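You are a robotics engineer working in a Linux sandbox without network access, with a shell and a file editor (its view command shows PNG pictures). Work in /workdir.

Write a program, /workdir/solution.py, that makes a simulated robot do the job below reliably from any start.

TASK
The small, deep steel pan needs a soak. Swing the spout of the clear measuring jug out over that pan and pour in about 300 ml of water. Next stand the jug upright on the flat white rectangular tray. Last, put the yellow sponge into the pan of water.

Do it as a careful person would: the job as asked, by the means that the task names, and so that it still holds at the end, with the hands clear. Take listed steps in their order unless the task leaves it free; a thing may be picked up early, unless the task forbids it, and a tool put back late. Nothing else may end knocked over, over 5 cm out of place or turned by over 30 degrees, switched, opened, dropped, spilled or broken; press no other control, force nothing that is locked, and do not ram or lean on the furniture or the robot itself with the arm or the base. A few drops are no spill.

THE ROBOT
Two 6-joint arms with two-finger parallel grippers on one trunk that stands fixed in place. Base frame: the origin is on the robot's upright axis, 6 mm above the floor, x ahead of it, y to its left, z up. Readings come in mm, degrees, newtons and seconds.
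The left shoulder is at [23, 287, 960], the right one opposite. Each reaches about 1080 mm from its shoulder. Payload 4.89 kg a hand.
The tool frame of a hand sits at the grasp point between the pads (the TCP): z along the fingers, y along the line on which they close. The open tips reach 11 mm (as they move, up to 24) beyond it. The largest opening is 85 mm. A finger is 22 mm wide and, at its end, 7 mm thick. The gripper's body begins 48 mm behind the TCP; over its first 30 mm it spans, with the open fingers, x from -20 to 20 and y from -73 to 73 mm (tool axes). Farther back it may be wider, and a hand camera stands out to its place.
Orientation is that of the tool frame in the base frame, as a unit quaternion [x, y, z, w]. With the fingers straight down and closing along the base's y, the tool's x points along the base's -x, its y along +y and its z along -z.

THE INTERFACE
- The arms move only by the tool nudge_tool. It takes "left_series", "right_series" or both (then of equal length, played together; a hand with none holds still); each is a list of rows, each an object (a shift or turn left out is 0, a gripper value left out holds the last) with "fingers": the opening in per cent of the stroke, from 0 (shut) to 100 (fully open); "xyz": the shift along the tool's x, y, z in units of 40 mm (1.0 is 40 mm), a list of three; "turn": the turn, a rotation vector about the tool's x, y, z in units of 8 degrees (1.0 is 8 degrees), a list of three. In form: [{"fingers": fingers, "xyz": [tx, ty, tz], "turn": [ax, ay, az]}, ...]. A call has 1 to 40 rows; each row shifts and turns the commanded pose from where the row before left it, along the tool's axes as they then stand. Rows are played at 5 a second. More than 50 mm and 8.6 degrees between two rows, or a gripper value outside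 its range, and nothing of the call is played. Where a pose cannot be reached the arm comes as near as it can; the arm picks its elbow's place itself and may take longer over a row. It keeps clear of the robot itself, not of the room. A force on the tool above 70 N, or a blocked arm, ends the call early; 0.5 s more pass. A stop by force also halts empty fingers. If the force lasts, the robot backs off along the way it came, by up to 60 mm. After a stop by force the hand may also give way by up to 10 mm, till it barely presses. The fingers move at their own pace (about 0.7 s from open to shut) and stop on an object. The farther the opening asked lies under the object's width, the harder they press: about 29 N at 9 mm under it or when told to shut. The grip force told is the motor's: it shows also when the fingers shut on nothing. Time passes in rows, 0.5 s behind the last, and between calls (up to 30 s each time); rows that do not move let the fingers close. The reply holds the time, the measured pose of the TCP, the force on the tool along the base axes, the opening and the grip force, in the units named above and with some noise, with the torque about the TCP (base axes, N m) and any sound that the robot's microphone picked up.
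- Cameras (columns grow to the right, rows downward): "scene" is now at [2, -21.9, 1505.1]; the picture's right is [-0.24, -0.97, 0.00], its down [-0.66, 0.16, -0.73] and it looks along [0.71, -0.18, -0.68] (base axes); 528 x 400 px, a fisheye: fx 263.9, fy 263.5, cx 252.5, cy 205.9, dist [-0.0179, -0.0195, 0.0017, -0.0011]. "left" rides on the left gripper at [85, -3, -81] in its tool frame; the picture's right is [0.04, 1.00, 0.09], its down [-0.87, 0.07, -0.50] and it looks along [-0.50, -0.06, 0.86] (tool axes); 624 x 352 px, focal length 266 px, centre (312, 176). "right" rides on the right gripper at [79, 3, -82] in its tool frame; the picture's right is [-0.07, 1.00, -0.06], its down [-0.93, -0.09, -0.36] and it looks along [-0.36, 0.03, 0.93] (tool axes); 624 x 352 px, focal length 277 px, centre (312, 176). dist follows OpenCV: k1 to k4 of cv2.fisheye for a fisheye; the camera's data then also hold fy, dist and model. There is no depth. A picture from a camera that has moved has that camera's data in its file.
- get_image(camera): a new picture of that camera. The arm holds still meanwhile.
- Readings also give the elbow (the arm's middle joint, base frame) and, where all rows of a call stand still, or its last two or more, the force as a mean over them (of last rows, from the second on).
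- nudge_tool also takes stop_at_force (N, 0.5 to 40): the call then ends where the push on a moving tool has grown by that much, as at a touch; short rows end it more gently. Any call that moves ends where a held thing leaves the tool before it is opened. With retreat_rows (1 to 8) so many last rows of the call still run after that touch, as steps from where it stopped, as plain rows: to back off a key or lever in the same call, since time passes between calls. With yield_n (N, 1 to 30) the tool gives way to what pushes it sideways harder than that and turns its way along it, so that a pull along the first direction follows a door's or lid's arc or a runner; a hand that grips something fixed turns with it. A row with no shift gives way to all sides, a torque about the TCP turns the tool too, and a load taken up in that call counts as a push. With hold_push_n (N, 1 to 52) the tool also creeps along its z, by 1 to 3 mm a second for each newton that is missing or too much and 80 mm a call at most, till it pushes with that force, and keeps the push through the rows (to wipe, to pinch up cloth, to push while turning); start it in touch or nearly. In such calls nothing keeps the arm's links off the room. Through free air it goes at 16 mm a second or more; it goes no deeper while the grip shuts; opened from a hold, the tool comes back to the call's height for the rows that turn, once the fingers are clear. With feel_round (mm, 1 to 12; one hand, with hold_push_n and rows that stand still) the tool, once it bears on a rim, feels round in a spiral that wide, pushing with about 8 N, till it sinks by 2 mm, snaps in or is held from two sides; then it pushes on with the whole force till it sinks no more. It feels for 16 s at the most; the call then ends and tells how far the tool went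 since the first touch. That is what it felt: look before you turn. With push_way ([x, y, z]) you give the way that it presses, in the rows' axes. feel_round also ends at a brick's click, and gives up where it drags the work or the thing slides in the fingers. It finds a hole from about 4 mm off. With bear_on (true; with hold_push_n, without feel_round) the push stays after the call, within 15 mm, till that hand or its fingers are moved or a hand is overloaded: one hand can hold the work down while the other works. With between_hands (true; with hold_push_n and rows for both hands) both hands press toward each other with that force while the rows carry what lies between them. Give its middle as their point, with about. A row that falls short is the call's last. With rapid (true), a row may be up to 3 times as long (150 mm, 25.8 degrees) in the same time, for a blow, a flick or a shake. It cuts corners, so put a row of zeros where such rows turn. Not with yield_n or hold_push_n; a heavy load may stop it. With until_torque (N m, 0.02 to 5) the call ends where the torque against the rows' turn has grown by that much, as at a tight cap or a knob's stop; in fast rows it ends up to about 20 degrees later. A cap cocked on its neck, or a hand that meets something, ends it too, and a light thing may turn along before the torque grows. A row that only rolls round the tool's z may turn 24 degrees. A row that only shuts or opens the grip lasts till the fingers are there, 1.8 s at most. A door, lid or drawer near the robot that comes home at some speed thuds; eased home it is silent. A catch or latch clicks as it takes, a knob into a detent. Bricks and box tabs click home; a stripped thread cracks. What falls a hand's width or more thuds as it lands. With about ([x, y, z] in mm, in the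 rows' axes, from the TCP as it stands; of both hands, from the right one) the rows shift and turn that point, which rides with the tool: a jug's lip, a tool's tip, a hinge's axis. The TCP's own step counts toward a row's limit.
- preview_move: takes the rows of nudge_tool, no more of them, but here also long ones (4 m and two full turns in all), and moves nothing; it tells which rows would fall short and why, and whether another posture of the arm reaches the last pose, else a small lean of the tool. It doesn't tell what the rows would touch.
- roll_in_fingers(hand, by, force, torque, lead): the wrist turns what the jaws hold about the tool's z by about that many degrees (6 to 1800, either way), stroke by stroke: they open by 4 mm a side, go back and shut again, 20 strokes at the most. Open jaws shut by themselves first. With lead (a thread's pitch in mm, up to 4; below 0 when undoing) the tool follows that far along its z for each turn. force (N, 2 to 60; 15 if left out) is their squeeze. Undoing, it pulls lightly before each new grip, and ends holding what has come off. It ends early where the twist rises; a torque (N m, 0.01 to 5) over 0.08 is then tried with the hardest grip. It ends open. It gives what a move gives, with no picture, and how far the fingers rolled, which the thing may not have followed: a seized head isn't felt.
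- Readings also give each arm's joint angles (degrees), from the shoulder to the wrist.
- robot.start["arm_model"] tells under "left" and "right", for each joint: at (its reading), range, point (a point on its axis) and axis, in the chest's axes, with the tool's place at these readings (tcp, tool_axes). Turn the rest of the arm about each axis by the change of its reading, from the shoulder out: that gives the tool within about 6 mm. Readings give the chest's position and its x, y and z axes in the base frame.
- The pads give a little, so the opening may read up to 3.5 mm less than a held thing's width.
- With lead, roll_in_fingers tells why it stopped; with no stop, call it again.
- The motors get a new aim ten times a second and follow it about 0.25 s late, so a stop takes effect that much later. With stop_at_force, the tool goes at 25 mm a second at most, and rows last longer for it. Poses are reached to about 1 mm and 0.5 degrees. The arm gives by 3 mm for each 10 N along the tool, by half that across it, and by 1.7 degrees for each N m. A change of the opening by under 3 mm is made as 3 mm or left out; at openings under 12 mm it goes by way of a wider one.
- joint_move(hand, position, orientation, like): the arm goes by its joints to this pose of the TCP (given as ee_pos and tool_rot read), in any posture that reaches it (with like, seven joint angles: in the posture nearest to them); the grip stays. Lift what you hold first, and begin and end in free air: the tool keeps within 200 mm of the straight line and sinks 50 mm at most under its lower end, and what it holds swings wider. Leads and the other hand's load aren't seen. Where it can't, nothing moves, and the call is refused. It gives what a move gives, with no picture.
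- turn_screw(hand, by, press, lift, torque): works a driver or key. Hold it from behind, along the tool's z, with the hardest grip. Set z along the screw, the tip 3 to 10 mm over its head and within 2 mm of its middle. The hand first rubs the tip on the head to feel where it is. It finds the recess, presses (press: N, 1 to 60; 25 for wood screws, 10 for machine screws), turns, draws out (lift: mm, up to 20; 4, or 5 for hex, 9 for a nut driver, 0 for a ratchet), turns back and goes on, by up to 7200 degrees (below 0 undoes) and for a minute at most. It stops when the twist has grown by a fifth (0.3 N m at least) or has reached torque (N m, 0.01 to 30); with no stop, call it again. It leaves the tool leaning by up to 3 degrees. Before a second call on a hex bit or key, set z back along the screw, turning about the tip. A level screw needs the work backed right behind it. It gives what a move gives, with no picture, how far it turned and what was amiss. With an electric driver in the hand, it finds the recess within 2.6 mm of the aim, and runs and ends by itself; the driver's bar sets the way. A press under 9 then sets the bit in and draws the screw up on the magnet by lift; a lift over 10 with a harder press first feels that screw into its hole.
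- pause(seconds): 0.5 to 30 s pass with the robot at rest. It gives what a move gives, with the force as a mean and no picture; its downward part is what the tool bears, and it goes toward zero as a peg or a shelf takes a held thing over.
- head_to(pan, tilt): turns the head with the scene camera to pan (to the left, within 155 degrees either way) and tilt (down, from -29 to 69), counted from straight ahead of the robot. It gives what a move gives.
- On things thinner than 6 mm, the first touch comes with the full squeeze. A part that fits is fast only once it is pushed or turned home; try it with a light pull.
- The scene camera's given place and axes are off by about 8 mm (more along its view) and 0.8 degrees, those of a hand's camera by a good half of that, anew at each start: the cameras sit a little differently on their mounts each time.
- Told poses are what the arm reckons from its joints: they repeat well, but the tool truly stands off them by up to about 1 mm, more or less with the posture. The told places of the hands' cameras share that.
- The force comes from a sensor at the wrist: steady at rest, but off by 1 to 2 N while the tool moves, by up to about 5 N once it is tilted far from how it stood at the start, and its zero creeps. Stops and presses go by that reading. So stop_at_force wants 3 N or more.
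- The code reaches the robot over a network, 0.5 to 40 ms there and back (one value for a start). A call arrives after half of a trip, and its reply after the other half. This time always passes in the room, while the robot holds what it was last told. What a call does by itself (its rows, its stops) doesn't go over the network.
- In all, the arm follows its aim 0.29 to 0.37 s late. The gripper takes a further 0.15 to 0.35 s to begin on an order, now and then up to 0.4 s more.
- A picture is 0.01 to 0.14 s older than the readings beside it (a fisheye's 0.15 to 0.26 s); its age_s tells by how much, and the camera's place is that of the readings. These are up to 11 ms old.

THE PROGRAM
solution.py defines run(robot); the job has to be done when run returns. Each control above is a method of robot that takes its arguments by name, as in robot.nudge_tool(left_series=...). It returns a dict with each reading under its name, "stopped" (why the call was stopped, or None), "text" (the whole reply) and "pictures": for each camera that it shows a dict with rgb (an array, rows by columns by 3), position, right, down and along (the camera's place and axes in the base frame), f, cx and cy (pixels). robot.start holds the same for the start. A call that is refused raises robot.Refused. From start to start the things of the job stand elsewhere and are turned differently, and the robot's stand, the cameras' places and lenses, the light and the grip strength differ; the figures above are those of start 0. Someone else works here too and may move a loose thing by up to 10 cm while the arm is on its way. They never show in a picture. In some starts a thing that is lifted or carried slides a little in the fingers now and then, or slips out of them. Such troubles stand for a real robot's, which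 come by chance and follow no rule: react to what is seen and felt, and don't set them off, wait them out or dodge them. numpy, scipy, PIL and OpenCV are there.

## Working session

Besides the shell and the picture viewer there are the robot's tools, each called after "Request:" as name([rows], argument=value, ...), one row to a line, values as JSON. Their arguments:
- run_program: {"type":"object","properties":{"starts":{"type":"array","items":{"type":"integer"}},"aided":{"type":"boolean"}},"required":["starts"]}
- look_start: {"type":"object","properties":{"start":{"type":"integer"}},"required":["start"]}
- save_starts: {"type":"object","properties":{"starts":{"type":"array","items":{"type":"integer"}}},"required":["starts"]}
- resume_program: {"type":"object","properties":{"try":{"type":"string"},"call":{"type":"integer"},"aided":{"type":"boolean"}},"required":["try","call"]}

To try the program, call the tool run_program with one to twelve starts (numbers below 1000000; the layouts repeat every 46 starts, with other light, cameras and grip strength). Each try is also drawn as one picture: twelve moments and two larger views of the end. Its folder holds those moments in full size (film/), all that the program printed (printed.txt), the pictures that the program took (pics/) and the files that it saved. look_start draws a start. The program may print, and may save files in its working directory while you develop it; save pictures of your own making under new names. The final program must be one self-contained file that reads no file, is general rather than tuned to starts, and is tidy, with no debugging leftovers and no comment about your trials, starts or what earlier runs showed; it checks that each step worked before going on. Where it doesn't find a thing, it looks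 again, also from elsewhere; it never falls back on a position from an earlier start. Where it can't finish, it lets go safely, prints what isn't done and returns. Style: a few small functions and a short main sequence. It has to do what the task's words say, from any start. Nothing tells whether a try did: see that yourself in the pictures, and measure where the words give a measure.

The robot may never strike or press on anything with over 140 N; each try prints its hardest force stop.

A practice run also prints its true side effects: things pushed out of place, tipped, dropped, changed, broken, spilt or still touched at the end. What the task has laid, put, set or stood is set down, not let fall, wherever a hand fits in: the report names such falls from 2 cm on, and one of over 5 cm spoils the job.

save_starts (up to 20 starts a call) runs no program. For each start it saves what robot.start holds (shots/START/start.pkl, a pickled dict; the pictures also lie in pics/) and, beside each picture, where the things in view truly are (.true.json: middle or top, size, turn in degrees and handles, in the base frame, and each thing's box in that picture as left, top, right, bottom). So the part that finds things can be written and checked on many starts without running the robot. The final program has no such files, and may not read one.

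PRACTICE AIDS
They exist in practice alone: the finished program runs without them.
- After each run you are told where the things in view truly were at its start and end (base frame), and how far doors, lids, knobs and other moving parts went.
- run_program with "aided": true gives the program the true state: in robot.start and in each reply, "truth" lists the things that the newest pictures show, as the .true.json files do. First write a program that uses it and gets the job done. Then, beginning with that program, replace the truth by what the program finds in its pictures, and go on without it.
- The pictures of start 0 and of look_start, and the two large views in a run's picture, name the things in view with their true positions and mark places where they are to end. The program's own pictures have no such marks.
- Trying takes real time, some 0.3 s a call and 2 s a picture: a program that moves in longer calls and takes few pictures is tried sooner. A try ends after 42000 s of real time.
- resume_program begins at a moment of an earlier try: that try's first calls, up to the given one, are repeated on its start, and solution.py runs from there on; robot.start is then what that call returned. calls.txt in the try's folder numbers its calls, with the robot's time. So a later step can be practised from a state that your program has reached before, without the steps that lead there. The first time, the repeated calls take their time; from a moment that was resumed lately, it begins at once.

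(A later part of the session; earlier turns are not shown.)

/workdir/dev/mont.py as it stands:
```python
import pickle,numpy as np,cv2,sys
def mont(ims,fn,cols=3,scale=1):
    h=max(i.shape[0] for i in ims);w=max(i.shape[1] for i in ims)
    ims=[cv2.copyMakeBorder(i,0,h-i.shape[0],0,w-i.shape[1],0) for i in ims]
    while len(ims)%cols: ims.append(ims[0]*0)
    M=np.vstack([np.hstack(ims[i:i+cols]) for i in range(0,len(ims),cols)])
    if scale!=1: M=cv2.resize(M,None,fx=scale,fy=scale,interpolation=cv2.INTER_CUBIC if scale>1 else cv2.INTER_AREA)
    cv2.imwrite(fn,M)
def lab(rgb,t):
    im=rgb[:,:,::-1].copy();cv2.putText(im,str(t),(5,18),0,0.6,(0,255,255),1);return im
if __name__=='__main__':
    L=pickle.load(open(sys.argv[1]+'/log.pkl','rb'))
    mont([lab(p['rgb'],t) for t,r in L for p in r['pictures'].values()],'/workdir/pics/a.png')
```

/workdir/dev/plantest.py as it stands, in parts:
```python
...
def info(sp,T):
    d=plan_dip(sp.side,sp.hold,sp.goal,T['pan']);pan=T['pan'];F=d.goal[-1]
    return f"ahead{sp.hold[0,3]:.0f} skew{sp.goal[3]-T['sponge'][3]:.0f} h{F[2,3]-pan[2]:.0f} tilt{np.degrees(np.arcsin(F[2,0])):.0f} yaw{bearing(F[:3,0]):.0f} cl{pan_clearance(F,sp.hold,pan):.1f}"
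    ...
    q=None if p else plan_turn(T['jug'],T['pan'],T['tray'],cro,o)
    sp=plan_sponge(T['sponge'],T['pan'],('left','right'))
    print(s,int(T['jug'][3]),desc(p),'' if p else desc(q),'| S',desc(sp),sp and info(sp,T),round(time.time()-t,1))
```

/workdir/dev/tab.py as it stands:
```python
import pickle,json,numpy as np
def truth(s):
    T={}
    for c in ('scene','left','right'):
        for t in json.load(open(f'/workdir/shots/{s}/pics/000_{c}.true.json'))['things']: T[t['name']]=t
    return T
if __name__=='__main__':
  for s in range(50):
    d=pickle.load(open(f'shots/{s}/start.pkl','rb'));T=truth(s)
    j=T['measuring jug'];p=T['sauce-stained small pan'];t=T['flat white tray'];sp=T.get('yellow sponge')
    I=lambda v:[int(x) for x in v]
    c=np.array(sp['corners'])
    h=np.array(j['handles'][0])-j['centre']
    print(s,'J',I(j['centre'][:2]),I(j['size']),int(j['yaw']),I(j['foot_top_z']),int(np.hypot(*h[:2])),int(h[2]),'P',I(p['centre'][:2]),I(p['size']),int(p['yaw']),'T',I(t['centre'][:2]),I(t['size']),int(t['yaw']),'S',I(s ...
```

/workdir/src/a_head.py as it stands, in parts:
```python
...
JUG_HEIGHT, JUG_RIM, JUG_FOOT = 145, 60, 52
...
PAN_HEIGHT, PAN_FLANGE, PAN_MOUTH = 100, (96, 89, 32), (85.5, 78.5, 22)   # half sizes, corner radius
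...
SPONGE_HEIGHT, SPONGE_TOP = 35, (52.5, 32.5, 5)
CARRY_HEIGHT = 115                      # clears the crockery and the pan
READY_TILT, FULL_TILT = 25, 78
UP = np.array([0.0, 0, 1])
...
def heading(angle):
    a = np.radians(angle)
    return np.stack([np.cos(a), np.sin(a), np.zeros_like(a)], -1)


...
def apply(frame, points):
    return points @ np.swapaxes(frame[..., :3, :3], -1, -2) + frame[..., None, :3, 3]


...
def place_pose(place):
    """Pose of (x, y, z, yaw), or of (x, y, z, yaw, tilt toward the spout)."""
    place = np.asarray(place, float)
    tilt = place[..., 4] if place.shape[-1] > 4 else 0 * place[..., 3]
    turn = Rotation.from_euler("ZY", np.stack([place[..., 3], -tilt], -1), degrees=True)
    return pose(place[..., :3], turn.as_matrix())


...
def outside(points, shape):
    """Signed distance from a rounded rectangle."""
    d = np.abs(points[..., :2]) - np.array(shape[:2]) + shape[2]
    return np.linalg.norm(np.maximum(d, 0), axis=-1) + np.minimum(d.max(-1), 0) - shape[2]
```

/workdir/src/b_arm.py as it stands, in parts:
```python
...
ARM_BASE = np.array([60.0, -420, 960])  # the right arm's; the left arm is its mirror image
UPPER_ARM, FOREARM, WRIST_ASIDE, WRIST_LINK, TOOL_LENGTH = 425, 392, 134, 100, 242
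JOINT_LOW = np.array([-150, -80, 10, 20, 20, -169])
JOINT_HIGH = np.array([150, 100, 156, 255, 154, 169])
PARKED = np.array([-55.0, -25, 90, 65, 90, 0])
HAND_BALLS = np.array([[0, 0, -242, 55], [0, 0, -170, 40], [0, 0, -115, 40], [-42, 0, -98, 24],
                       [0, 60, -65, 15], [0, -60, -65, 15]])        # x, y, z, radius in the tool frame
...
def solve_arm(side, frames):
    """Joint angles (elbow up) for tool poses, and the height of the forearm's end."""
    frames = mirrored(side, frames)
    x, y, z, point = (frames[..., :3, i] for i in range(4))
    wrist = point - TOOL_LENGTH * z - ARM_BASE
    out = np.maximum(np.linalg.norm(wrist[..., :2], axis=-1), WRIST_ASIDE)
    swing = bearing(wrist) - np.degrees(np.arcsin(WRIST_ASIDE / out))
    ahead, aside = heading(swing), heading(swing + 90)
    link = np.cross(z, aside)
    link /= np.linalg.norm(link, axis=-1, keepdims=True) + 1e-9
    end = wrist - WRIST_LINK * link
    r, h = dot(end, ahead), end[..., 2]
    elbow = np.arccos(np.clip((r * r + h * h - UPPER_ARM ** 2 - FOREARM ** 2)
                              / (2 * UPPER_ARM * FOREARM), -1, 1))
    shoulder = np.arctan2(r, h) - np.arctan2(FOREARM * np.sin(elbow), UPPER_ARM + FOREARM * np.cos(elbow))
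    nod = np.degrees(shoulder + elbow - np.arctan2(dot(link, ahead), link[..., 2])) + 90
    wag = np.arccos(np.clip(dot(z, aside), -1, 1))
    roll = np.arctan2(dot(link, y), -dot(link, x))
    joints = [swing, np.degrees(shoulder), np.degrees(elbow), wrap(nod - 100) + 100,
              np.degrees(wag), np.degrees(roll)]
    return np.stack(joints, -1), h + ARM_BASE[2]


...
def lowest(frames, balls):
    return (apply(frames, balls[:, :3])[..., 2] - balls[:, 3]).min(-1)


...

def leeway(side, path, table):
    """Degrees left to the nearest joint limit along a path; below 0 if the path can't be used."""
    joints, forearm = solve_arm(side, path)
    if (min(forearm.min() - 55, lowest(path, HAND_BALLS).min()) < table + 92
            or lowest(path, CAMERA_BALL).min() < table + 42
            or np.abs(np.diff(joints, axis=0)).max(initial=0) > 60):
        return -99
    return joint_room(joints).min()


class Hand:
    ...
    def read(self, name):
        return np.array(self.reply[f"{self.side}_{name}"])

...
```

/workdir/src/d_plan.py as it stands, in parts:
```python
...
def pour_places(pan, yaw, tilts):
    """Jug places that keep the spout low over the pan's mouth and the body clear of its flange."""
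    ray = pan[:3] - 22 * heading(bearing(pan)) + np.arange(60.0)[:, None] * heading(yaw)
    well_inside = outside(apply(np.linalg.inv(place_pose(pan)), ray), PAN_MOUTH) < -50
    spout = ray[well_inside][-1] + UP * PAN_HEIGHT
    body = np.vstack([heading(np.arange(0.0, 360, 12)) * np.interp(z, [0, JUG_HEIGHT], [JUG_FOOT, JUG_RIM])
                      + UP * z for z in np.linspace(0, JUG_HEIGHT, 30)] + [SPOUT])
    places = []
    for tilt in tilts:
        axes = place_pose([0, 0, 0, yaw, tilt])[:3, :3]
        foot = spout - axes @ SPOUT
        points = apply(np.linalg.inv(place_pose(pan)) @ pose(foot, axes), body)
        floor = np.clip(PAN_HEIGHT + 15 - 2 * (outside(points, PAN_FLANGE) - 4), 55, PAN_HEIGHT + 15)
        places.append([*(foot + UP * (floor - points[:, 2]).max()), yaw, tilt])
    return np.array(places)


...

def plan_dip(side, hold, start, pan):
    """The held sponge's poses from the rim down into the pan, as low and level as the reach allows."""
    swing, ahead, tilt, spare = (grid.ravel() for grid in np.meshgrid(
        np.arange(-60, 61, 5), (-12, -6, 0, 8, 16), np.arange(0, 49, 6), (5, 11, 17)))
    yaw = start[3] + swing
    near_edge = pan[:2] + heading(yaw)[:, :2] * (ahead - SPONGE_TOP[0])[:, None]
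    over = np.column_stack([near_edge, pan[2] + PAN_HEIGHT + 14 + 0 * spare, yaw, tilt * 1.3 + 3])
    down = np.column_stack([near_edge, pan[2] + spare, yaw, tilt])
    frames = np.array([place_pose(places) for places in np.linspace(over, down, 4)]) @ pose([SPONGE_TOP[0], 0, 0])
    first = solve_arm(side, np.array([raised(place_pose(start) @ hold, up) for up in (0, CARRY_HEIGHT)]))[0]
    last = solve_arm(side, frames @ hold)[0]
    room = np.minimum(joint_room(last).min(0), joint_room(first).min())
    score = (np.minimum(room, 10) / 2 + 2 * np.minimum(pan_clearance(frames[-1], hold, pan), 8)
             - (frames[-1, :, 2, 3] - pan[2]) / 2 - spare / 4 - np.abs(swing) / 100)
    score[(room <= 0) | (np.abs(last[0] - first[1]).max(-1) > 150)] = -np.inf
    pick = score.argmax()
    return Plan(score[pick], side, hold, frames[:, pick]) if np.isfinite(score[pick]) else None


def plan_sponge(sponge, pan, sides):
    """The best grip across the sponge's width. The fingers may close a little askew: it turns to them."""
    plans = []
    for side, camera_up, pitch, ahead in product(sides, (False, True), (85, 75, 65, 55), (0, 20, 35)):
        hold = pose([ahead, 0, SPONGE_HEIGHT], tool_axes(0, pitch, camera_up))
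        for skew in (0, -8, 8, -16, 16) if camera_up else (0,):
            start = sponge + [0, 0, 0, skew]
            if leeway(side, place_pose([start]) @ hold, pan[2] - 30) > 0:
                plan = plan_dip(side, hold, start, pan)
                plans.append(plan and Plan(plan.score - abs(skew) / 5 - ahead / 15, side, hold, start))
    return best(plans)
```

```bash
cd /workdir; cat runs/007_start0/printed.txt; cat runs/007_start20/printed.txt; python3 dev/mont.py runs/007_start22
```

```text
pour right [939. 108. 993. 110.  25.] dn
  MOVED 23 jug [ 635. -305.  874.   65.] [ 637. -308.  874.   64.]
shut 27 t 39.4 w 10.4 29.0 centre off [-1. -3. -2.] handle off [-0. -5. -1.] tilt 0
lift 29 t 41.6 w 10.0 28.8 centre off [-0. -4. -5.] handle off [-0. -5. -2.] tilt 3
mass 671 com 9.7
up 39 t 52.5 w 10.0 28.7 centre off [ 0. -5. -5.] handle off [-1. -6. -1.] tilt 3
  MOVED 41 pan [1012.  -32.  874.  -57.] [1016.  -28.  874.  -59.]
ready 42 t 58.3 w 10.0 28.5 centre off [-0. -2. -8.] handle off [-1. -7. -4.] tilt 28
tilted 57 t 79.8 w 10.0 28.5 centre off [ 0. -1. -8.] handle off [ 0. -6. -5.] tilt 68
after 69 t 96.9 w 10.0 28.8 centre off [  0.  -4. -12.] handle off [ 0. -6. -9.] tilt 28
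RESULT mass 671 end 65.2 poured 301 left 370
overtray 71 t 101.7 w 10.0 29.1 centre off [  0.  -3. -12.] handle off [-0. -7. -8.] tilt 4
low 74 t 104.3 w 10.0 29.1 centre off [ -1.  -3. -11.] handle off [-0. -6. -9.] tilt 2
  NOTE 75 ["stopped in row 7 (right hand): the force on the tool changed by as much as was asked; the commanded pose now lies on the row's line, as far along as the tool got"]
stood at 13.2 [-0.4 -1.2  1.3]
down 76 t 106.2 w 10.0 28.8 centre off [ -1.  -4. -10.] handle off [-1. -6. -8.] tilt 0
sponge right [35.  0. 35.] [ 0.57  0.   -0.82] 8.0
  NOTE 91 ['the right forearm leant on something, up to 81 N', 'hardest press of base, trunk or arm so far: 80 N', 'stopped in row 11 (right hand): the arm was blocked (forearm on something outside); the commanded pose is now the measured one']
  NOTE 92 ['hardest press of base, trunk or arm so far: 80 N']
sponge grip 62 62.4 0.0
  NOTE 93 ['hardest press of base, trunk or arm so far: 80 N']
sponge grip 56 56.4 0.0
  NOTE 94 ['hardest press of base, trunk or arm so far: 80 N']
sponge grip 50 50.4 0.0
  NOTE 95 ['hardest press of base, trunk or arm so far: 80 N']
sponge grip 44 44.4 0.1
  NOTE 97 ['hardest press of base, trunk or arm so far: 80 N']
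w 44.4 0.1 [  -0.   -1. -107.    1.]
  NOTE 99 ['hardest press of base, trunk or arm so far: 80 N']
  NOTE 102 ['hardest press of base, trunk or arm so far: 80 N', "stopped in row 22 (right hand): the force on the tool changed by as much as was asked; the commanded pose now lies on the row's line, as far along as the tool got"]
{'name': 'yellow sponge', 'centre': [839.0, 99.0, 892.0], 'corners': [[890.0, 64.0, 894.0], [894.0, 129.0, 890.0], [788.0, 135.0, 894.0], [785.0, 70.0, 894.0]], 'top_z': 909.0}
  NOTE 104 ['hardest press of base, trunk or arm so far: 80 N']
{'name': 'yellow sponge', 'centre': [839.0, 99.0, 892.0], 'corners': [[890.0, 64.0, 894.0], [894.0, 129.0, 890.0], [788.0, 135.0, 894.0], [785.0, 70.0, 894.0]], 'top_z': 909.0}
  NOTE 106 ['hardest press of base, trunk or arm so far: 80 N']
  NOTE 107 ['hardest press of base, trunk or arm so far: 80 N']
{'name': 'yellow sponge', 'centre': [839.0, 99.0, 892.0], 'corners': [[890.0, 64.0, 894.0], [894.0, 129.0, 890.0], [788.0, 135.0, 894.0], [785.0, 70.0, 894.0]], 'top_z': 909.0} 874.0
  NOTE 109 ['hardest press of base, trunk or arm so far: 80 N']
turn right [ 609. -274. 1001.  220.    0.] dn
  MOVED 7 dirty crew mug [ 691. -597.  886. -102.] [ 649. -739.  886. -154.]
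  MOVED 9 dirty soup bowl [ 870. -405.  886. -128.] [ 960. -550.  886.  -98.]
  MOVED 19 jug [ 609. -274.  886.  -75.] [ 612. -268.  886.  -75.]
  MOVED 22 jug [ 613. -269.  886.  -76.] [ 616. -272.  886.  -77.]
shut 23 t 33.2 w 10.5 33.4 centre off [ 1.  8. -3.] handle off [ 0.  5. -2.] tilt 0
lift 25 t 35.5 w 9.9 32.7 centre off [ 0.  8. -6.] handle off [ 0.  5. -2.] tilt 3
mass 611 com 8.0
up 35 t 46.1 w 9.9 32.8 centre off [-0.  9. -6.] handle off [ 0.  6. -2.] tilt 3
  MOVED 36 dirty crew mug [ 649. -739.  886. -154.] [ 691. -597.  886. -102.]
  MOVED 36 dirty soup bowl [ 960. -550.  886.  -98.] [ 870. -405.  886. -128.]
  MOVED 37 dirty crew mug [ 691. -597.  886. -102.] [ 649. -739.  886. -154.]
low 38 t 52.6 w 9.9 32.9 centre off [ 1.  8. -7.] handle off [ 0.  6. -3.] tilt 3
  NOTE 39 ["stopped in row 10 (right hand): the force on the tool changed by as much as was asked; the commanded pose now lies on the row's line, as far along as the tool got"]
stood at 7.1 [-0.1  1.2 -4.6]
down 40 t 55.1 w 9.9 32.9 centre off [ 1.  8. -5.] handle off [ 1.  6. -2.] tilt 2
  MOVED 43 dirty crew mug [ 649. -739.  886. -154.] [ 691. -597.  886. -102.]
pour left [ 936.   56. 1023.  270.   25.] dn
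  MOVED 49 dirty crew mug [ 691. -597.  886. -102.] [ 664. -480.  886. -157.]
  MOVED 51 dirty crew mug [ 664. -480.  886. -157.] [ 691. -597.  886. -102.]
  MOVED 63 dirty crew mug [ 691. -597.  886. -102.] [ 649. -739.  886. -154.]
  MOVED 65 jug [ 618. -280.  886. -146.] [ 622. -280.  886. -145.]
shut 67 t 93.1 w 9.9 32.4 centre off [-1.  2. -3.] handle off [-1.  4. -1.] tilt 0
lift 69 t 95.2 w 9.9 32.2 centre off [-0.  2. -5.] handle off [-1.  3. -1.] tilt 3
mass 574 com 2.1
  MOVED 78 dirty crew mug [ 649. -739.  886. -154.] [ 691. -597.  886. -102.]
up 79 t 105.8 w 9.9 32.7 centre off [-0.  2. -5.] handle off [-1.  4. -1.] tilt 3
ready 82 t 112.0 w 9.9 32.4 centre off [-1.  2. -4.] handle off [-1.  4. -0.] tilt 28
tilted 97 t 133.7 w 9.9 32.6 centre off [-0.  2. -4.] handle off [-0.  4. -0.] tilt 75
after 109 t 150.8 w 9.9 32.9 centre off [-0.  3. -3.] handle off [-0.  4. -1.] tilt 28
RESULT mass 574 end 72.1 poured 345 left 229
overtray 111 t 155.5 w 9.9 32.1 centre off [-1.  3. -4.] handle off [-1.  4. -1.] tilt 3
low 114 t 158.0 w 9.9 32.5 centre off [-0.  2. -4.] handle off [-0.  4. -1.] tilt 3
  NOTE 115 ["stopped in row 9 (left hand): the force on the tool changed by as much as was asked; the commanded pose now lies on the row's line, as far along as the tool got"]
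stood at 8.1 [-0.7 -0.2 -4.1]
down 116 t 160.4 w 9.9 32.2 centre off [-0.  2. -4.] handle off [-0.  4. -1.] tilt 2
sponge left [20.  0. 35.] [ 0.42  0.   -0.91] 8.0
sponge grip 62 63.3 3.4
sponge grip 56 55.2 6.3
sponge grip 50 51.6 7.3
sponge grip 44 46.5 8.5
w 45.6 6.3 [ 2.  2. 13.  1.]
  NOTE 142 ["stopped in row 23 (left hand): the force on the tool changed by as much as was asked; the commanded pose now lies on the row's line, as far along as the tool got"]
{'name': 'yellow sponge', 'centre': [959.0, 200.0, 908.0], 'corners': [[1013.0, 176.0, 896.0], [1005.0, 240.0, 895.0], [903.0, 226.0, 910.0], [911.0, 160.0, 909.0]], 'top_z': 925.0}
{'name': 'yellow sponge', 'centre': [958.0, 201.0, 907.0], 'corners': [[1015.0, 176.0, 910.0], [1005.0, 241.0, 905.0], [901.0, 226.0, 910.0], [910.0, 160.0, 910.0]], 'top_z': 924.0}
{'name': 'yellow sponge', 'centre': [958.0, 201.0, 907.0], 'corners': [[1015.0, 176.0, 910.0], [1005.0, 241.0, 905.0], [901.0, 226.0, 910.0], [910.0, 160.0, 910.0]], 'top_z': 924.0} 886.0
```

View /workdir/runs/007_start22/film.png

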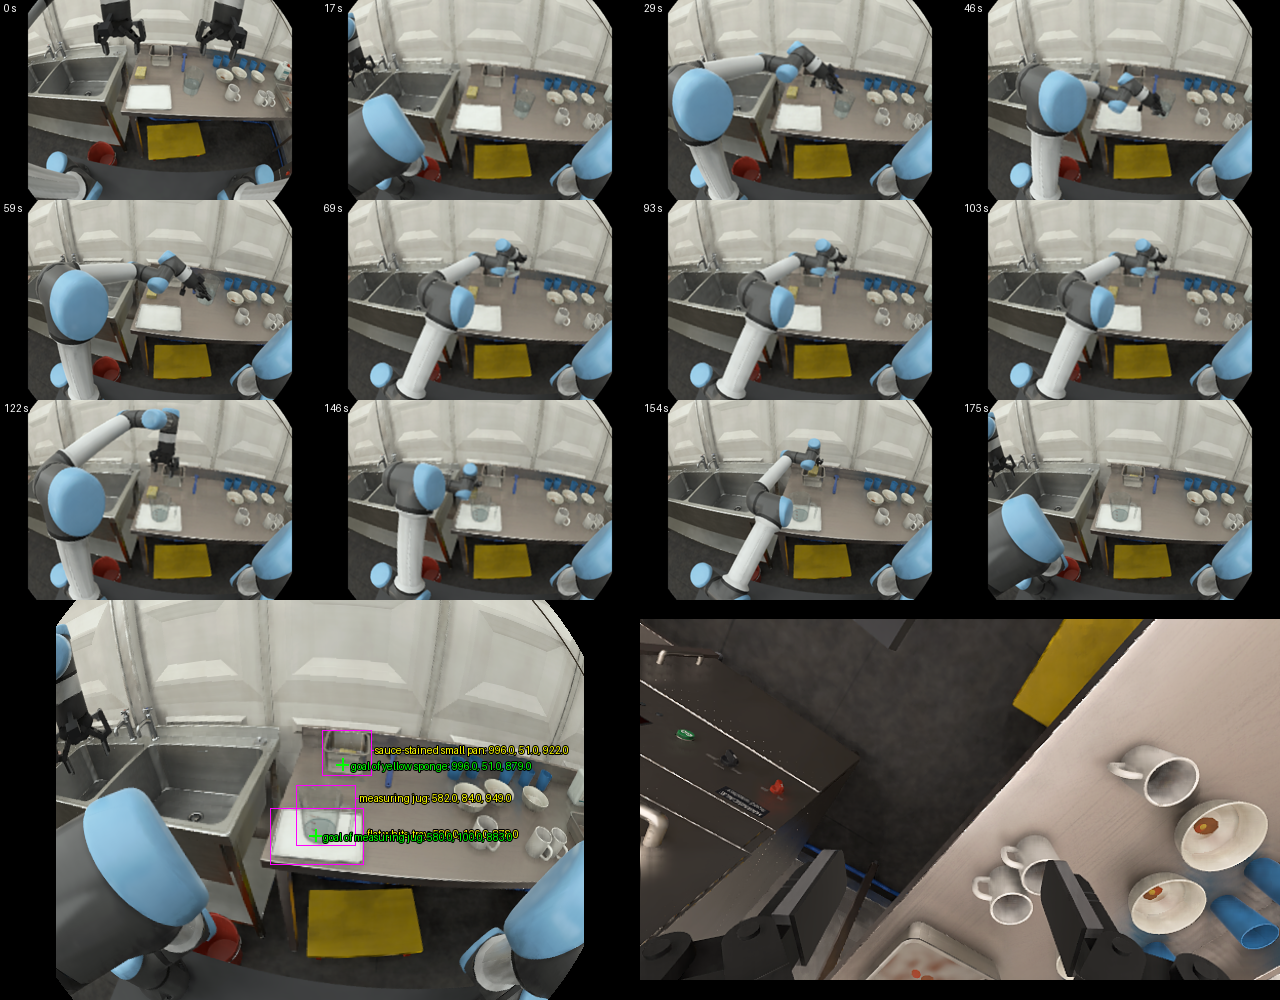

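View /workdir/runs/007_start22/film/09_146s.png

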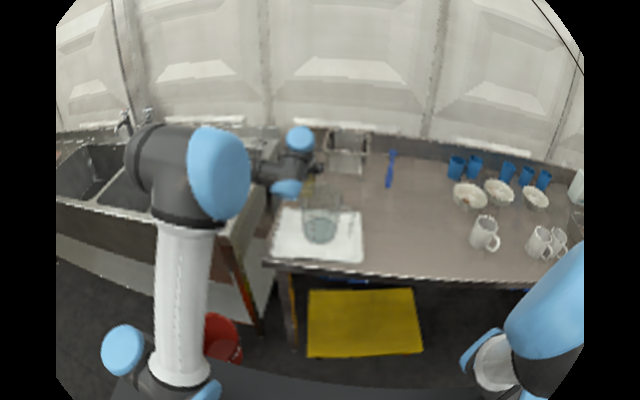

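```bash
cd /workdir/dev; cat > t1.py <<'E'
import pickle
for f in ('a_head','b_arm','c_stub','d_plan'): exec(open(f'/workdir/src/{f}.py').read())
np.set_printoptions(suppress=True,precision=1)
for r,side in (('007_start22','left'),('007_start0','right'),('007_start20','left')):
    L=pickle.load(open(f'/workdir/runs/{r}/log.pkl','rb'))
    for t,x in L:
        if t in('sshut','sdown'):
            F=x['tool'][side]; j,h=solve_arm(side,F)
            s=-1 if side=='left' else 1
            end=ARM_BASE+heading(j[0])*(UPPER_ARM*np.sin(np.radians(j[1]))+FOREARM*np.sin(np.radians(j[1]+j[2])))
            print(r,t,F[:3,3],j,'end',end[:2]*[1,s],h.round(),'table',x['T']['pan'][2],'jug',x['T']['jug'],'sponge',x['T']['sponge'],'tray',x['T']['tray'], 'camup',F[2,0]>0)
    print({k:(v['centre'],v.get('size')) for k,v in x['raw'].items()})
E
python3 t1.py
```

```text
007_start22 sshut [819.4 186.6 920.5] [  10.5   37.6   89.1  160.6  100.3 -163.3] end [623.9 315.3] 1063.0 table 872.0 jug [ 587.1   99.7  876.  -108. ] sponge [798.  185.  875.    2.2] tray [580. 100. 872.   4.] camup True
007_start22 sdown [1010.4   50.5  926.8] [  15.6   72.6   20.2  127.1   98.1 -168.3] end [827.6 205.4] 1068.0 table 872.0 jug [ 587.1   99.7  876.  -108. ] sponge [990.   52.  879.   -7.7] tray [580. 100. 872.   4.] camup True
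{'measuring jug': ([582.0, 84.0, 949.0], [173.0, 120.0, 145.0]), 'sauce-stained small pan': ([996.0, 51.0, 922.0], [176.0, 162.0, 100.0]), 'flat white tray': ([580.0, 100.0, 878.0], [200.0, 260.0, 12.0]), 'yellow sponge': ([988.0, 52.0, 894.0], None), 'dirty crew mug': ([606.0, -439.0, 915.0], [115.0, 76.0, 85.0]), 'dirty soup bowl': ([806.0, -430.0, 901.0], [140.0, 136.0, 56.0]), 'dish brush': ([975.0, -134.0, 892.0], [250.0, 50.0, 39.0]), 'dirty reusable beaker': ([992.0, -416.0, 915.0], [68.0, 66.0, 85.0]), 'plug': ([1069.0, 445.0, 905.0], [68.0, 68.0, 27.0])}
007_start0 sshut [875.8 101.9 950.5] [  27.9   59.8   42.6  136.5  103.1 -160.6] end [722.9 -68.6] 1089.0 table 874.0 jug [601.3 -14.9 878.  105. ] sponge [839.   99.  874.   -3.2] tray [598. -14. 874. 178.] camup True
007_start0 sdown [1034.5  -28.8  955.6] [  17.6   78.5   11.2  135.5  103.3 -167.7] end [ 830.6 -175.6] 1048.0 table 874.0 jug [601.3 -14.9 878.  105. ] sponge [839.   99.  874.   -3.2] tray [598. -14. 874. 178.] camup True
{'measuring jug': ([597.0, 1.0, 951.0], [173.0, 120.0, 145.0]), 'sauce-stained small pan': ([1015.0, -28.0, 924.0], [176.0, 162.0, 100.0]), 'flat white tray': ([598.0, -14.0, 880.0], [200.0, 260.0, 12.0]), 'yellow sponge': ([839.0, 99.0, 892.0], None), 'dirty crew mug': ([655.0, -550.0, 917.0], [115.0, 76.0, 85.0]), 'dirty soup bowl': ([839.0, -532.0, 902.0], [140.0, 136.0, 56.0]), 'dish brush': ([932.0, -242.0, 894.0], [250.0, 50.0, 39.0]), 'dirty reusable beaker': ([1002.0, -497.0, 917.0], [68.0, 66.0, 85.0]), 'plug': ([1126.0, 404.0, 907.0], [68.0, 68.0, 27.0])}
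007_start20 sshut [792.3 227.9 918.6] [   7.    33.6   89.9  147.2   97.7 -161.1] end [617.9 351.6] 1098.0 table 886.0 jug [572.9 106.5 890.  -93. ] sponge [774.  225.  886.    7.2] tray [ 569.  102.  886. -165.] camup True
007_start20 sdown [977.4 202.5 926.1] [   7.2   59.1   41.5  124.1   97.8 -160.7] end [804.2 326.4] 1106.0 table 886.0 jug [572.9 106.5 890.  -93. ] sponge [959.  200.  890.    7.8] tray [ 569.  102.  886. -165.] camup True
{'measuring jug': ([572.0, 90.0, 962.0], [173.0, 120.0, 145.0]), 'sauce-stained small pan': ([958.0, 199.0, 936.0], [176.0, 162.0, 100.0]), 'flat white tray': ([569.0, 102.0, 892.0], [200.0, 260.0, 12.0]), 'yellow sponge': ([958.0, 201.0, 907.0], None), 'dirty crew mug': ([691.0, -597.0, 928.0], [115.0, 76.0, 85.0]), 'dirty soup bowl': ([870.0, -405.0, 914.0], [140.0, 136.0, 56.0]), 'dish brush': ([930.0, -188.0, 905.0], [250.0, 50.0, 39.0]), 'dirty reusable beaker': ([1004.0, -398.0, 928.0], [68.0, 66.0, 85.0]), 'plug': ([1020.0, 510.0, 919.0], [68.0, 68.0, 27.0])}
```

```bash
cd /workdir; cat > dev/show.py <<'E'
import sys,pickle
sys.path.insert(0,'/workdir/dev')
from mont import *
tags=sys.argv[1].split(',');ims=[]
for r in sys.argv[2:]:
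    L=pickle.load(open(r+'/log.pkl','rb'))
    ims+=[lab(p['rgb'],r.split('_')[-1]+' '+t) for t,x in L for p in x['pictures'].values() if t in tags]
mont(ims,'/workdir/pics/a.png',3,1 if len(ims)<=12 else 0.75)
E
python3 dev/show.py jugtop,hover,pre,in,up,ready,scene3,tilted,after,overtray,scene4 runs/007_start22
```

```text
(no output)
```

View /workdir/pics/a.png

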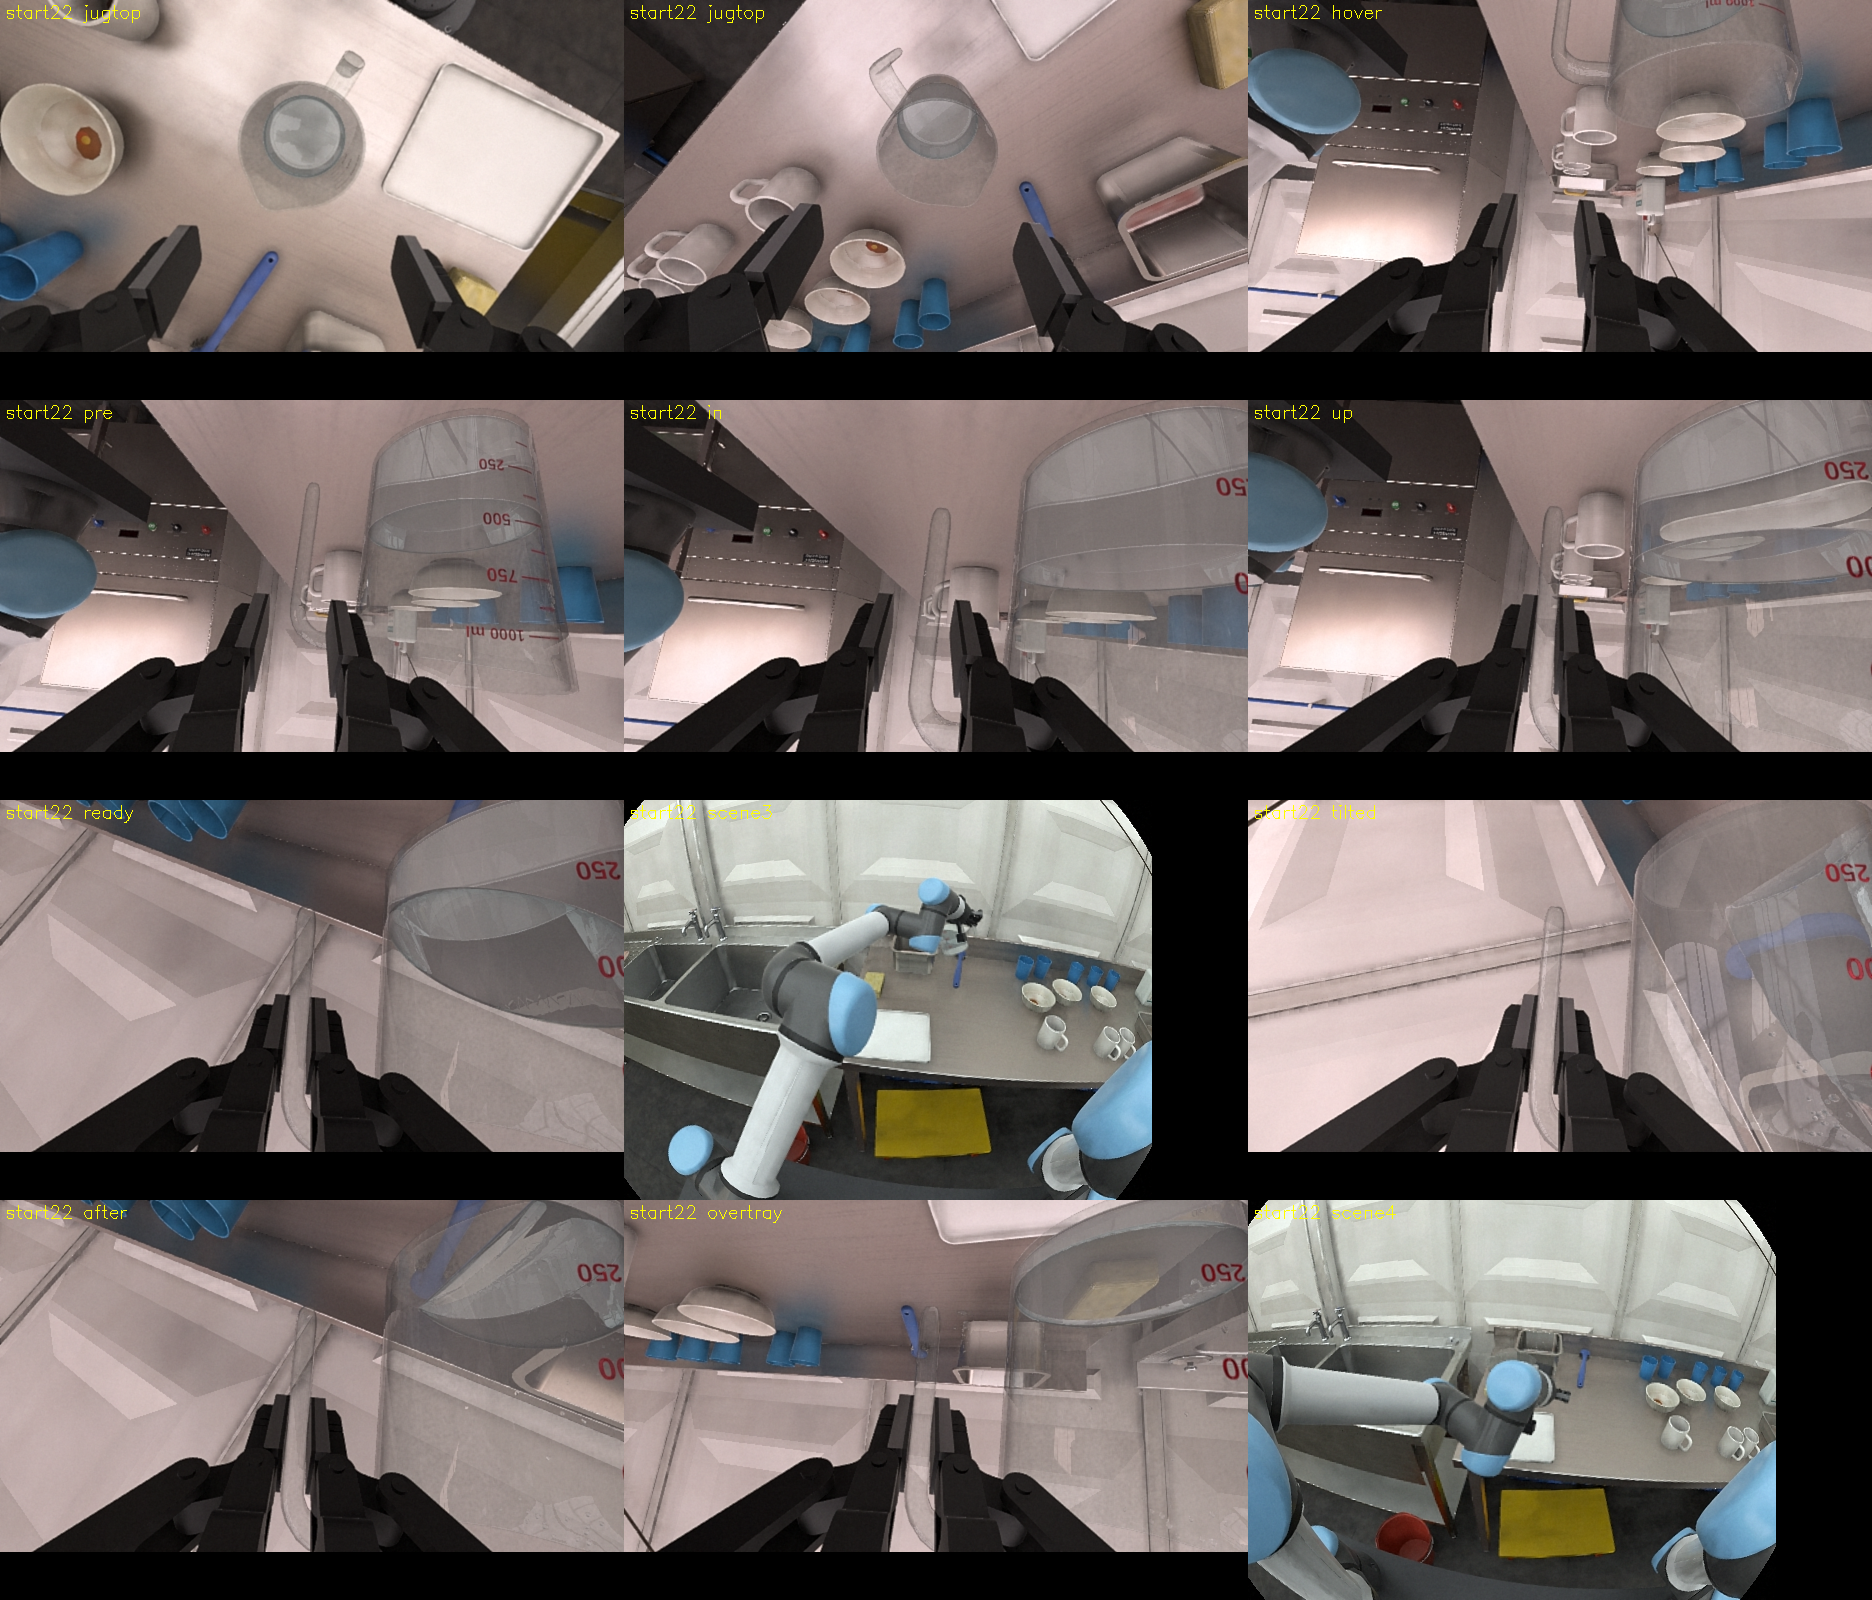

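```bash
cd /workdir; python3 - <<'E'
import re
s=open('src/b_arm.py').read()
s=s.replace('''HAND_BALLS = np.array([[0, 0, -242, 55],''','''HAND_BALLS = np.array([[0, 0, -255, 55],''')
s=s.replace('''    """Joint angles (elbow up) for tool poses, and the height of the forearm's end."""''','''    """Joint angles (elbow up) for tool poses, and the middles of balls that cover the arm's links."""''')
s=s.replace('''    return np.stack(joints, -1), h + ARM_BASE[2]
''','''    bend = UPPER_ARM * (ahead * np.sin(shoulder)[..., None] + UP * np.cos(shoulder)[..., None])
    links = [bend + 160 * aside - 10 * UP, *np.linspace(bend, end, 6), end + 60 * aside,
             end + WRIST_ASIDE * aside - 25 * link]
    return np.stack(joints, -1), (np.stack(links, -2) + ARM_BASE) * [1, -1 if side == "left" else 1, 1]
''')
s=s.replace('''def leeway(side, path, table):
    """Degrees left to the nearest joint limit along a path; below 0 if the path can't be used."""
    joints, forearm = solve_arm(side, path)
    if (min(forearm.min() - 55, lowest(path, HAND_BALLS).min()) < table + 92''','''def jug_clearance(side, frames, jug):
    """Room between the arm at these poses and the standing jug."""
    balls = np.concatenate([solve_arm(side, frames)[1], apply(frames, HAND_BALLS[:4, :3])], -2) - jug[:3]
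    beside, above = np.linalg.norm(balls[..., :2], axis=-1) - JUG_RIM - 20, balls[..., 2] - JUG_HEIGHT
    return np.hypot(np.maximum(beside, 0), np.maximum(above, 0)).min(-1) - LINK_RADIUS


def leeway(side, path, table):
    """Degrees left to the nearest joint limit along a path; below 0 if the path can't be used."""
    joints, links = solve_arm(side, path)
    if (min(links[..., 2].min() - LINK_RADIUS, lowest(path, HAND_BALLS).min()) < table + 92''')
s=s.replace('''UPPER_ARM, FOREARM, WRIST_ASIDE, WRIST_LINK, TOOL_LENGTH = 425, 392, 134, 100, 242
''','''UPPER_ARM, FOREARM, WRIST_ASIDE, WRIST_LINK, TOOL_LENGTH, LINK_RADIUS = 425, 392, 134, 100, 242, 55
''')
open('src/b_arm.py','w').write(s)
s=open('src/d_plan.py').read()
s=s.replace('''def plan_dip(side, hold, start, pan):''','''def plan_dip(side, hold, start, pan, jug):''')
s=s.replace('''    score[(room <= 0) | (np.abs(last[0] - first[1]).max(-1) > 150)] = -np.inf
''','''    score[(room <= 0) | (np.abs(last[0] - first[1]).max(-1) > 150)
          | (jug_clearance(side, frames[-1] @ hold, jug) < 15)] = -np.inf
''')
s=s.replace('def plan_sponge(sponge, pan, sides):','def plan_sponge(sponge, pan, jug, sides):')
s=s.replace('''(85, 75, 65, 55)''','''(86, 78, 72, 64, 56)''')
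s=s.replace('''            if leeway(side, place_pose([start]) @ hold, pan[2] - 30) > 0:
                plan = plan_dip(side, hold, start, pan)''','''            grip = place_pose([start]) @ hold
            if leeway(side, grip, pan[2] - 30) > 0 and jug_clearance(side, grip, jug) > 15:
                plan = plan_dip(side, hold, start, pan, jug)''')
s=s.replace('''        floor = np.clip(PAN_HEIGHT + 15 - 2 * (outside(points, PAN_FLANGE) - 4), 55, PAN_HEIGHT + 15)
''','''        floor = np.clip(PAN_HEIGHT + 18 - 2 * (outside(points, PAN_FLANGE) - 6), 55, PAN_HEIGHT + 18)
        floor = np.maximum(floor, CARRY_HEIGHT + 10 - 5 * (tilt - READY_TILT))
''')
open('src/d_plan.py','w').write(s)
s=open('src/a_head.py').read()
s=s.replace("CARRY_HEIGHT = 115 ","CARRY_HEIGHT = 125 ")
open('src/a_head.py','w').write(s)
s=open('dev/plantest.py').read()
s=s.replace("sp.goal,T['pan']);pan","sp.goal,T['pan'],T['tray']+[0,0,4,0]);pan").replace("T['pan'],('left','right'))","T['pan'],T['tray']+[0,0,4,0],('left','right'))")
open('dev/plantest.py','w').write(s)
E
cd dev; cat >> t1.py <<'E'
    for t,x in L:
        if t in('sshut','sdown'): print(t,jug_clearance(side,x['tool'][side],x['T']['jug']))
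E
python3 t1.py | grep -v '^{' | grep -v ^007; python3 plantest.py
```

```text
 [ 315.  373. 1297.]
 [ 372.  335. 1250.]
 [ 429.  297. 1203.]
 [ 486.  259. 1156.]
 [ 543.  221. 1109.]
 [ 599.  184. 1063.]
 [ 588.  125. 1063.]
 [ 555.   56. 1049.]] table 872.0 jug [ 587.1   99.7  876.  -108. ] sponge [798.  185.  875.    2.2] tray [580. 100. 872.   4.] camup True
 [ 451.  311. 1087.]
 [ 519.  264. 1083.]
 [ 587.  217. 1080.]
 [ 655.  170. 1076.]
 [ 723.  123. 1072.]
 [ 792.   76. 1068.]
 [ 775.   19. 1068.]
 [ 736.  -47. 1054.]] table 872.0 jug [ 587.1   99.7  876.  -108. ] sponge [990.   52.  879.   -7.7] tray [580. 100. 872.   4.] camup True
sshut -27.40661783605583
sdown 2.6657573086364863
 [ 385. -248. 1174.]
 [ 440. -188. 1157.]
 [ 495. -129. 1140.]
 [ 550.  -69. 1123.]
 [ 605.  -10. 1106.]
 [ 660.   50. 1089.]
 [ 632.  103. 1089.]
 [ 579.  158. 1075.]] table 874.0 jug [601.3 -14.9 878.  105. ] sponge [839.   99.  874.   -3.2] tray [598. -14. 874. 178.] camup True
 [ 457. -294. 1045.]
 [ 524. -245. 1046.]
 [ 590. -196. 1046.]
 [ 657. -146. 1047.]
 [ 723.  -97. 1047.]
 [ 790.  -48. 1048.]
 [ 772.    9. 1048.]
 [ 733.   75. 1030.]] table 874.0 jug [601.3 -14.9 878.  105. ] sponge [839.   99.  874.   -3.2] tray [598. -14. 874. 178.] camup True
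sshut 11.897472367862804
sdown 11.996563216472339
 [ 293.  391. 1314.]
 [ 355.  357. 1271.]
 [ 417.  322. 1228.]
 [ 478.  288. 1184.]
 [ 540.  253. 1141.]
 [ 602.  219. 1098.]
 [ 594.  159. 1098.]
 [ 563.   88. 1088.]] table 886.0 jug [572.9 106.5 890.  -93. ] sponge [774.  225.  886.    7.2] tray [ 569.  102.  886. -165.] camup True
 [ 422.  374. 1178.]
 [ 495.  338. 1164.]
 [ 568.  302. 1149.]
 [ 641.  266. 1135.]
 [ 714.  230. 1121.]
 [ 787.  193. 1106.]
 [ 780.  134. 1106.]
 [ 748.   63. 1096.]] table 886.0 jug [572.9 106.5 890.  -93. ] sponge [959.  200.  890.    7.8] tray [ 569.  102.  886. -165.] camup True
sshut -2.2883266655958323
sdown 62.51779552341897
0 65 right way-90 pitch38 dn score13 yaw110  | S right way0 pitch72 up score-24 yaw5 ahead0 skew8 h22 tilt12 yaw-0 cl-4.4 2.4
1 113 left way-90 pitch38 dn score7 yaw100  | S left way0 pitch72 up score9 yaw21 ahead20 skew16 h10 tilt6 yaw26 cl8.5 1.6
2 -49 NONE right way90 pitch38 up score4 yaw300 | S left way0 pitch72 up score2 yaw-12 ahead20 skew-16 h16 tilt12 yaw-37 cl7.6 2.4
3 -4 right way-90 pitch46 dn score18 yaw90  | S left way0 pitch86 dn score17 yaw5 ahead0 skew0 h5 tilt0 yaw-0 cl8.4 2.6
4 -122 left way90 pitch38 dn score25 yaw260  | S left way0 pitch72 up score7 yaw8 ahead20 skew8 h10 tilt6 yaw8 cl8.1 1.4
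5 163 left way90 pitch46 dn score20 yaw260  | S left way0 pitch86 dn score3 yaw3 ahead0 skew0 h22 tilt12 yaw-27 cl6.3 1.2
6 -22 left way90 pitch46 dn score20 yaw320  | S left way0 pitch86 dn score17 yaw41 ahead0 skew0 h5 tilt0 yaw11 cl9.4 1.2
7 55 right way-90 pitch38 dn score17 yaw120  | S left way0 pitch72 up score7 yaw6 ahead20 skew8 h10 tilt6 yaw1 cl7.7 1.6
8 -89 left way90 pitch38 dn score25 yaw270  | S left way0 pitch86 dn score15 yaw4 ahead0 skew0 h5 tilt0 yaw-26 cl8.8 1.4
9 -30 right way-90 pitch38 dn score9 yaw110  | S right way0 pitch64 up score-6 yaw-4 ahead35 skew0 h32 tilt24 yaw-4 cl7.0 3.5
10 79 right way-90 pitch38 dn score19 yaw110  | S left way0 pitch72 up score10 yaw10 ahead20 skew8 h10 tilt6 yaw5 cl8.7 1.5
11 -17 right way-90 pitch46 dn score3 yaw90  | S left way0 pitch78 up score14 yaw10 ahead0 skew8 h5 tilt0 yaw-0 cl10.1 1.5
12 -11 left way-90 pitch38 dn score6 yaw100  | S left way0 pitch72 up score12 yaw13 ahead20 skew8 h5 tilt0 yaw13 cl8.6 1.2
13 -164 right way-90 pitch46 up score14 yaw60  | S right way0 pitch86 dn score17 yaw-41 ahead0 skew0 h5 tilt0 yaw-11 cl8.4 3.6
14 16 right way-90 pitch38 dn score10 yaw120  | S left way0 pitch86 up score-13 yaw17 ahead0 skew16 h43 tilt30 yaw12 cl5.6 1.9
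15 -7 NONE right way90 pitch46 up score19 yaw20 | S left way0 pitch86 dn score17 yaw4 ahead0 skew0 h5 tilt0 yaw-16 cl10.1 2.2
16 -145 right way90 pitch38 dn score7 yaw270  | S right way0 pitch64 up score-2 yaw-4 ahead20 skew0 h22 tilt6 yaw-14 cl5.8 4.2
17 -134 left way90 pitch46 dn score17 yaw260  | S left way0 pitch72 up score8 yaw9 ahead20 skew8 h10 tilt6 yaw-1 cl11.4 1.8
18 43 right way-90 pitch38 dn score13 yaw100  | S right way0 pitch72 up score1 yaw-7 ahead35 skew0 h21 tilt18 yaw-2 cl7.1 3.6
19 98 right way-90 pitch46 dn score11 yaw100  | S right way0 pitch72 up score17 yaw-7 ahead0 skew0 h5 tilt0 yaw-22 cl8.0 3.5
20 -75 NONE right way90 pitch46 dn score21 yaw220 | S left way0 pitch72 up score13 yaw13 ahead20 skew8 h5 tilt0 yaw13 cl10.3 2.2
21 -123 left way90 pitch38 dn score23 yaw250  | S left way0 pitch86 up score-5 yaw7 ahead35 skew8 h36 tilt36 yaw7 cl8.0 2.0
22 175 left way90 pitch38 dn score19 yaw250  | S left way0 pitch86 up score-4 yaw9 ahead0 skew8 h21 tilt18 yaw-1 cl4.2 1.6
23 170 left way90 pitch38 dn score19 yaw240  | S left way0 pitch78 up score-2 yaw2 ahead0 skew8 h28 tilt12 yaw-3 cl7.5 1.4
24 -4 right way-90 pitch46 dn score13 yaw110  | S left way0 pitch78 up score-5 yaw-21 ahead0 skew-16 h28 tilt12 yaw-31 cl8.1 1.4
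25 141 left way90 pitch46 dn score21 yaw250  | S left way0 pitch86 dn score3 yaw-4 ahead0 skew0 h22 tilt12 yaw1 cl5.7 1.5
26 153 left way90 pitch46 dn score23 yaw260  | S left way0 pitch86 dn score17 yaw4 ahead0 skew0 h5 tilt0 yaw4 cl10.1 1.6
27 9 left way-90 pitch38 dn score2 yaw100  | S left way0 pitch72 up score1 yaw12 ahead35 skew8 h21 tilt18 yaw7 cl10.3 1.3
28 -129 left way90 pitch46 dn score17 yaw250  | S right way0 pitch64 up score5 yaw15 ahead20 skew16 h10 tilt6 yaw-10 cl7.6 2.0
29 -141 left way90 pitch46 dn score23 yaw260  | S left way0 pitch72 up score11 yaw13 ahead20 skew8 h5 tilt0 yaw3 cl9.9 1.3
30 169 left way90 pitch38 dn score20 yaw250  | S left way0 pitch78 up score4 yaw8 ahead20 skew8 h16 tilt12 yaw-7 cl10.9 1.3
31 -28 NONE right way90 pitch38 up score3 yaw20 | S left way0 pitch72 up score9 yaw10 ahead20 skew8 h10 tilt6 yaw10 cl9.3 2.0
32 -163 left way90 pitch38 dn score24 yaw250  | S left way0 pitch86 dn score11 yaw-2 ahead0 skew0 h10 tilt6 yaw-17 cl6.4 1.5
33 129 left way-90 pitch38 dn score3 yaw90  | S left way0 pitch86 dn score-14 yaw-3 ahead35 skew0 h43 tilt30 yaw-18 cl4.9 1.3
34 -56 right way-90 pitch46 dn score4 yaw90  | S left way0 pitch78 up score15 yaw9 ahead0 skew8 h5 tilt0 yaw-1 cl8.5 2.1
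35 -31 right way-90 pitch38 dn score9 yaw110  | S left way0 pitch86 up score-16 yaw14 ahead20 skew16 h37 tilt30 yaw-1 cl4.3 1.0
36 142 left way90 pitch38 dn score16 yaw250  | S left way0 pitch72 up score-2 yaw10 ahead20 skew8 h16 tilt12 yaw15 cl4.6 1.4
37 156 right way-90 pitch46 dn score24 yaw90  | S right way0 pitch72 up score11 yaw4 ahead0 skew8 h5 tilt0 yaw-11 cl8.6 2.3
38 -12 right way-90 pitch38 dn score10 yaw110  | S left way0 pitch86 up score-6 yaw2 ahead0 skew8 h32 tilt24 yaw-3 cl6.9 3.3
39 169 left way90 pitch46 dn score23 yaw260  | S left way0 pitch86 dn score11 yaw7 ahead0 skew0 h10 tilt6 yaw-23 cl6.5 1.3
40 107 NONE right way-90 pitch46 dn score23 yaw200 | S left way0 pitch86 dn score17 yaw42 ahead0 skew0 h5 tilt0 yaw22 cl8.2 2.6
41 81 left way-90 pitch38 dn score5 yaw100  | S left way0 pitch72 up score-4 yaw10 ahead35 skew8 h26 tilt24 yaw10 cl7.1 1.2
42 82 NONE right way-90 pitch38 dn score15 yaw180 | S left way0 pitch86 up score-18 yaw13 ahead0 skew16 h26 tilt24 yaw-2 cl-0.0 2.6
43 77 right way-90 pitch38 dn score21 yaw120  | S left way0 pitch72 up score12 yaw14 ahead20 skew8 h5 tilt0 yaw9 cl10.7 1.3
44 126 left way-90 pitch38 dn score7 yaw90  | S left way0 pitch72 up score3 yaw5 ahead35 skew8 h21 tilt18 yaw5 cl9.9 4.1
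45 -162 left way90 pitch38 dn score19 yaw250  | S left way0 pitch86 up score-4 yaw15 ahead35 skew8 h36 tilt36 yaw10 cl8.0 1.5
```

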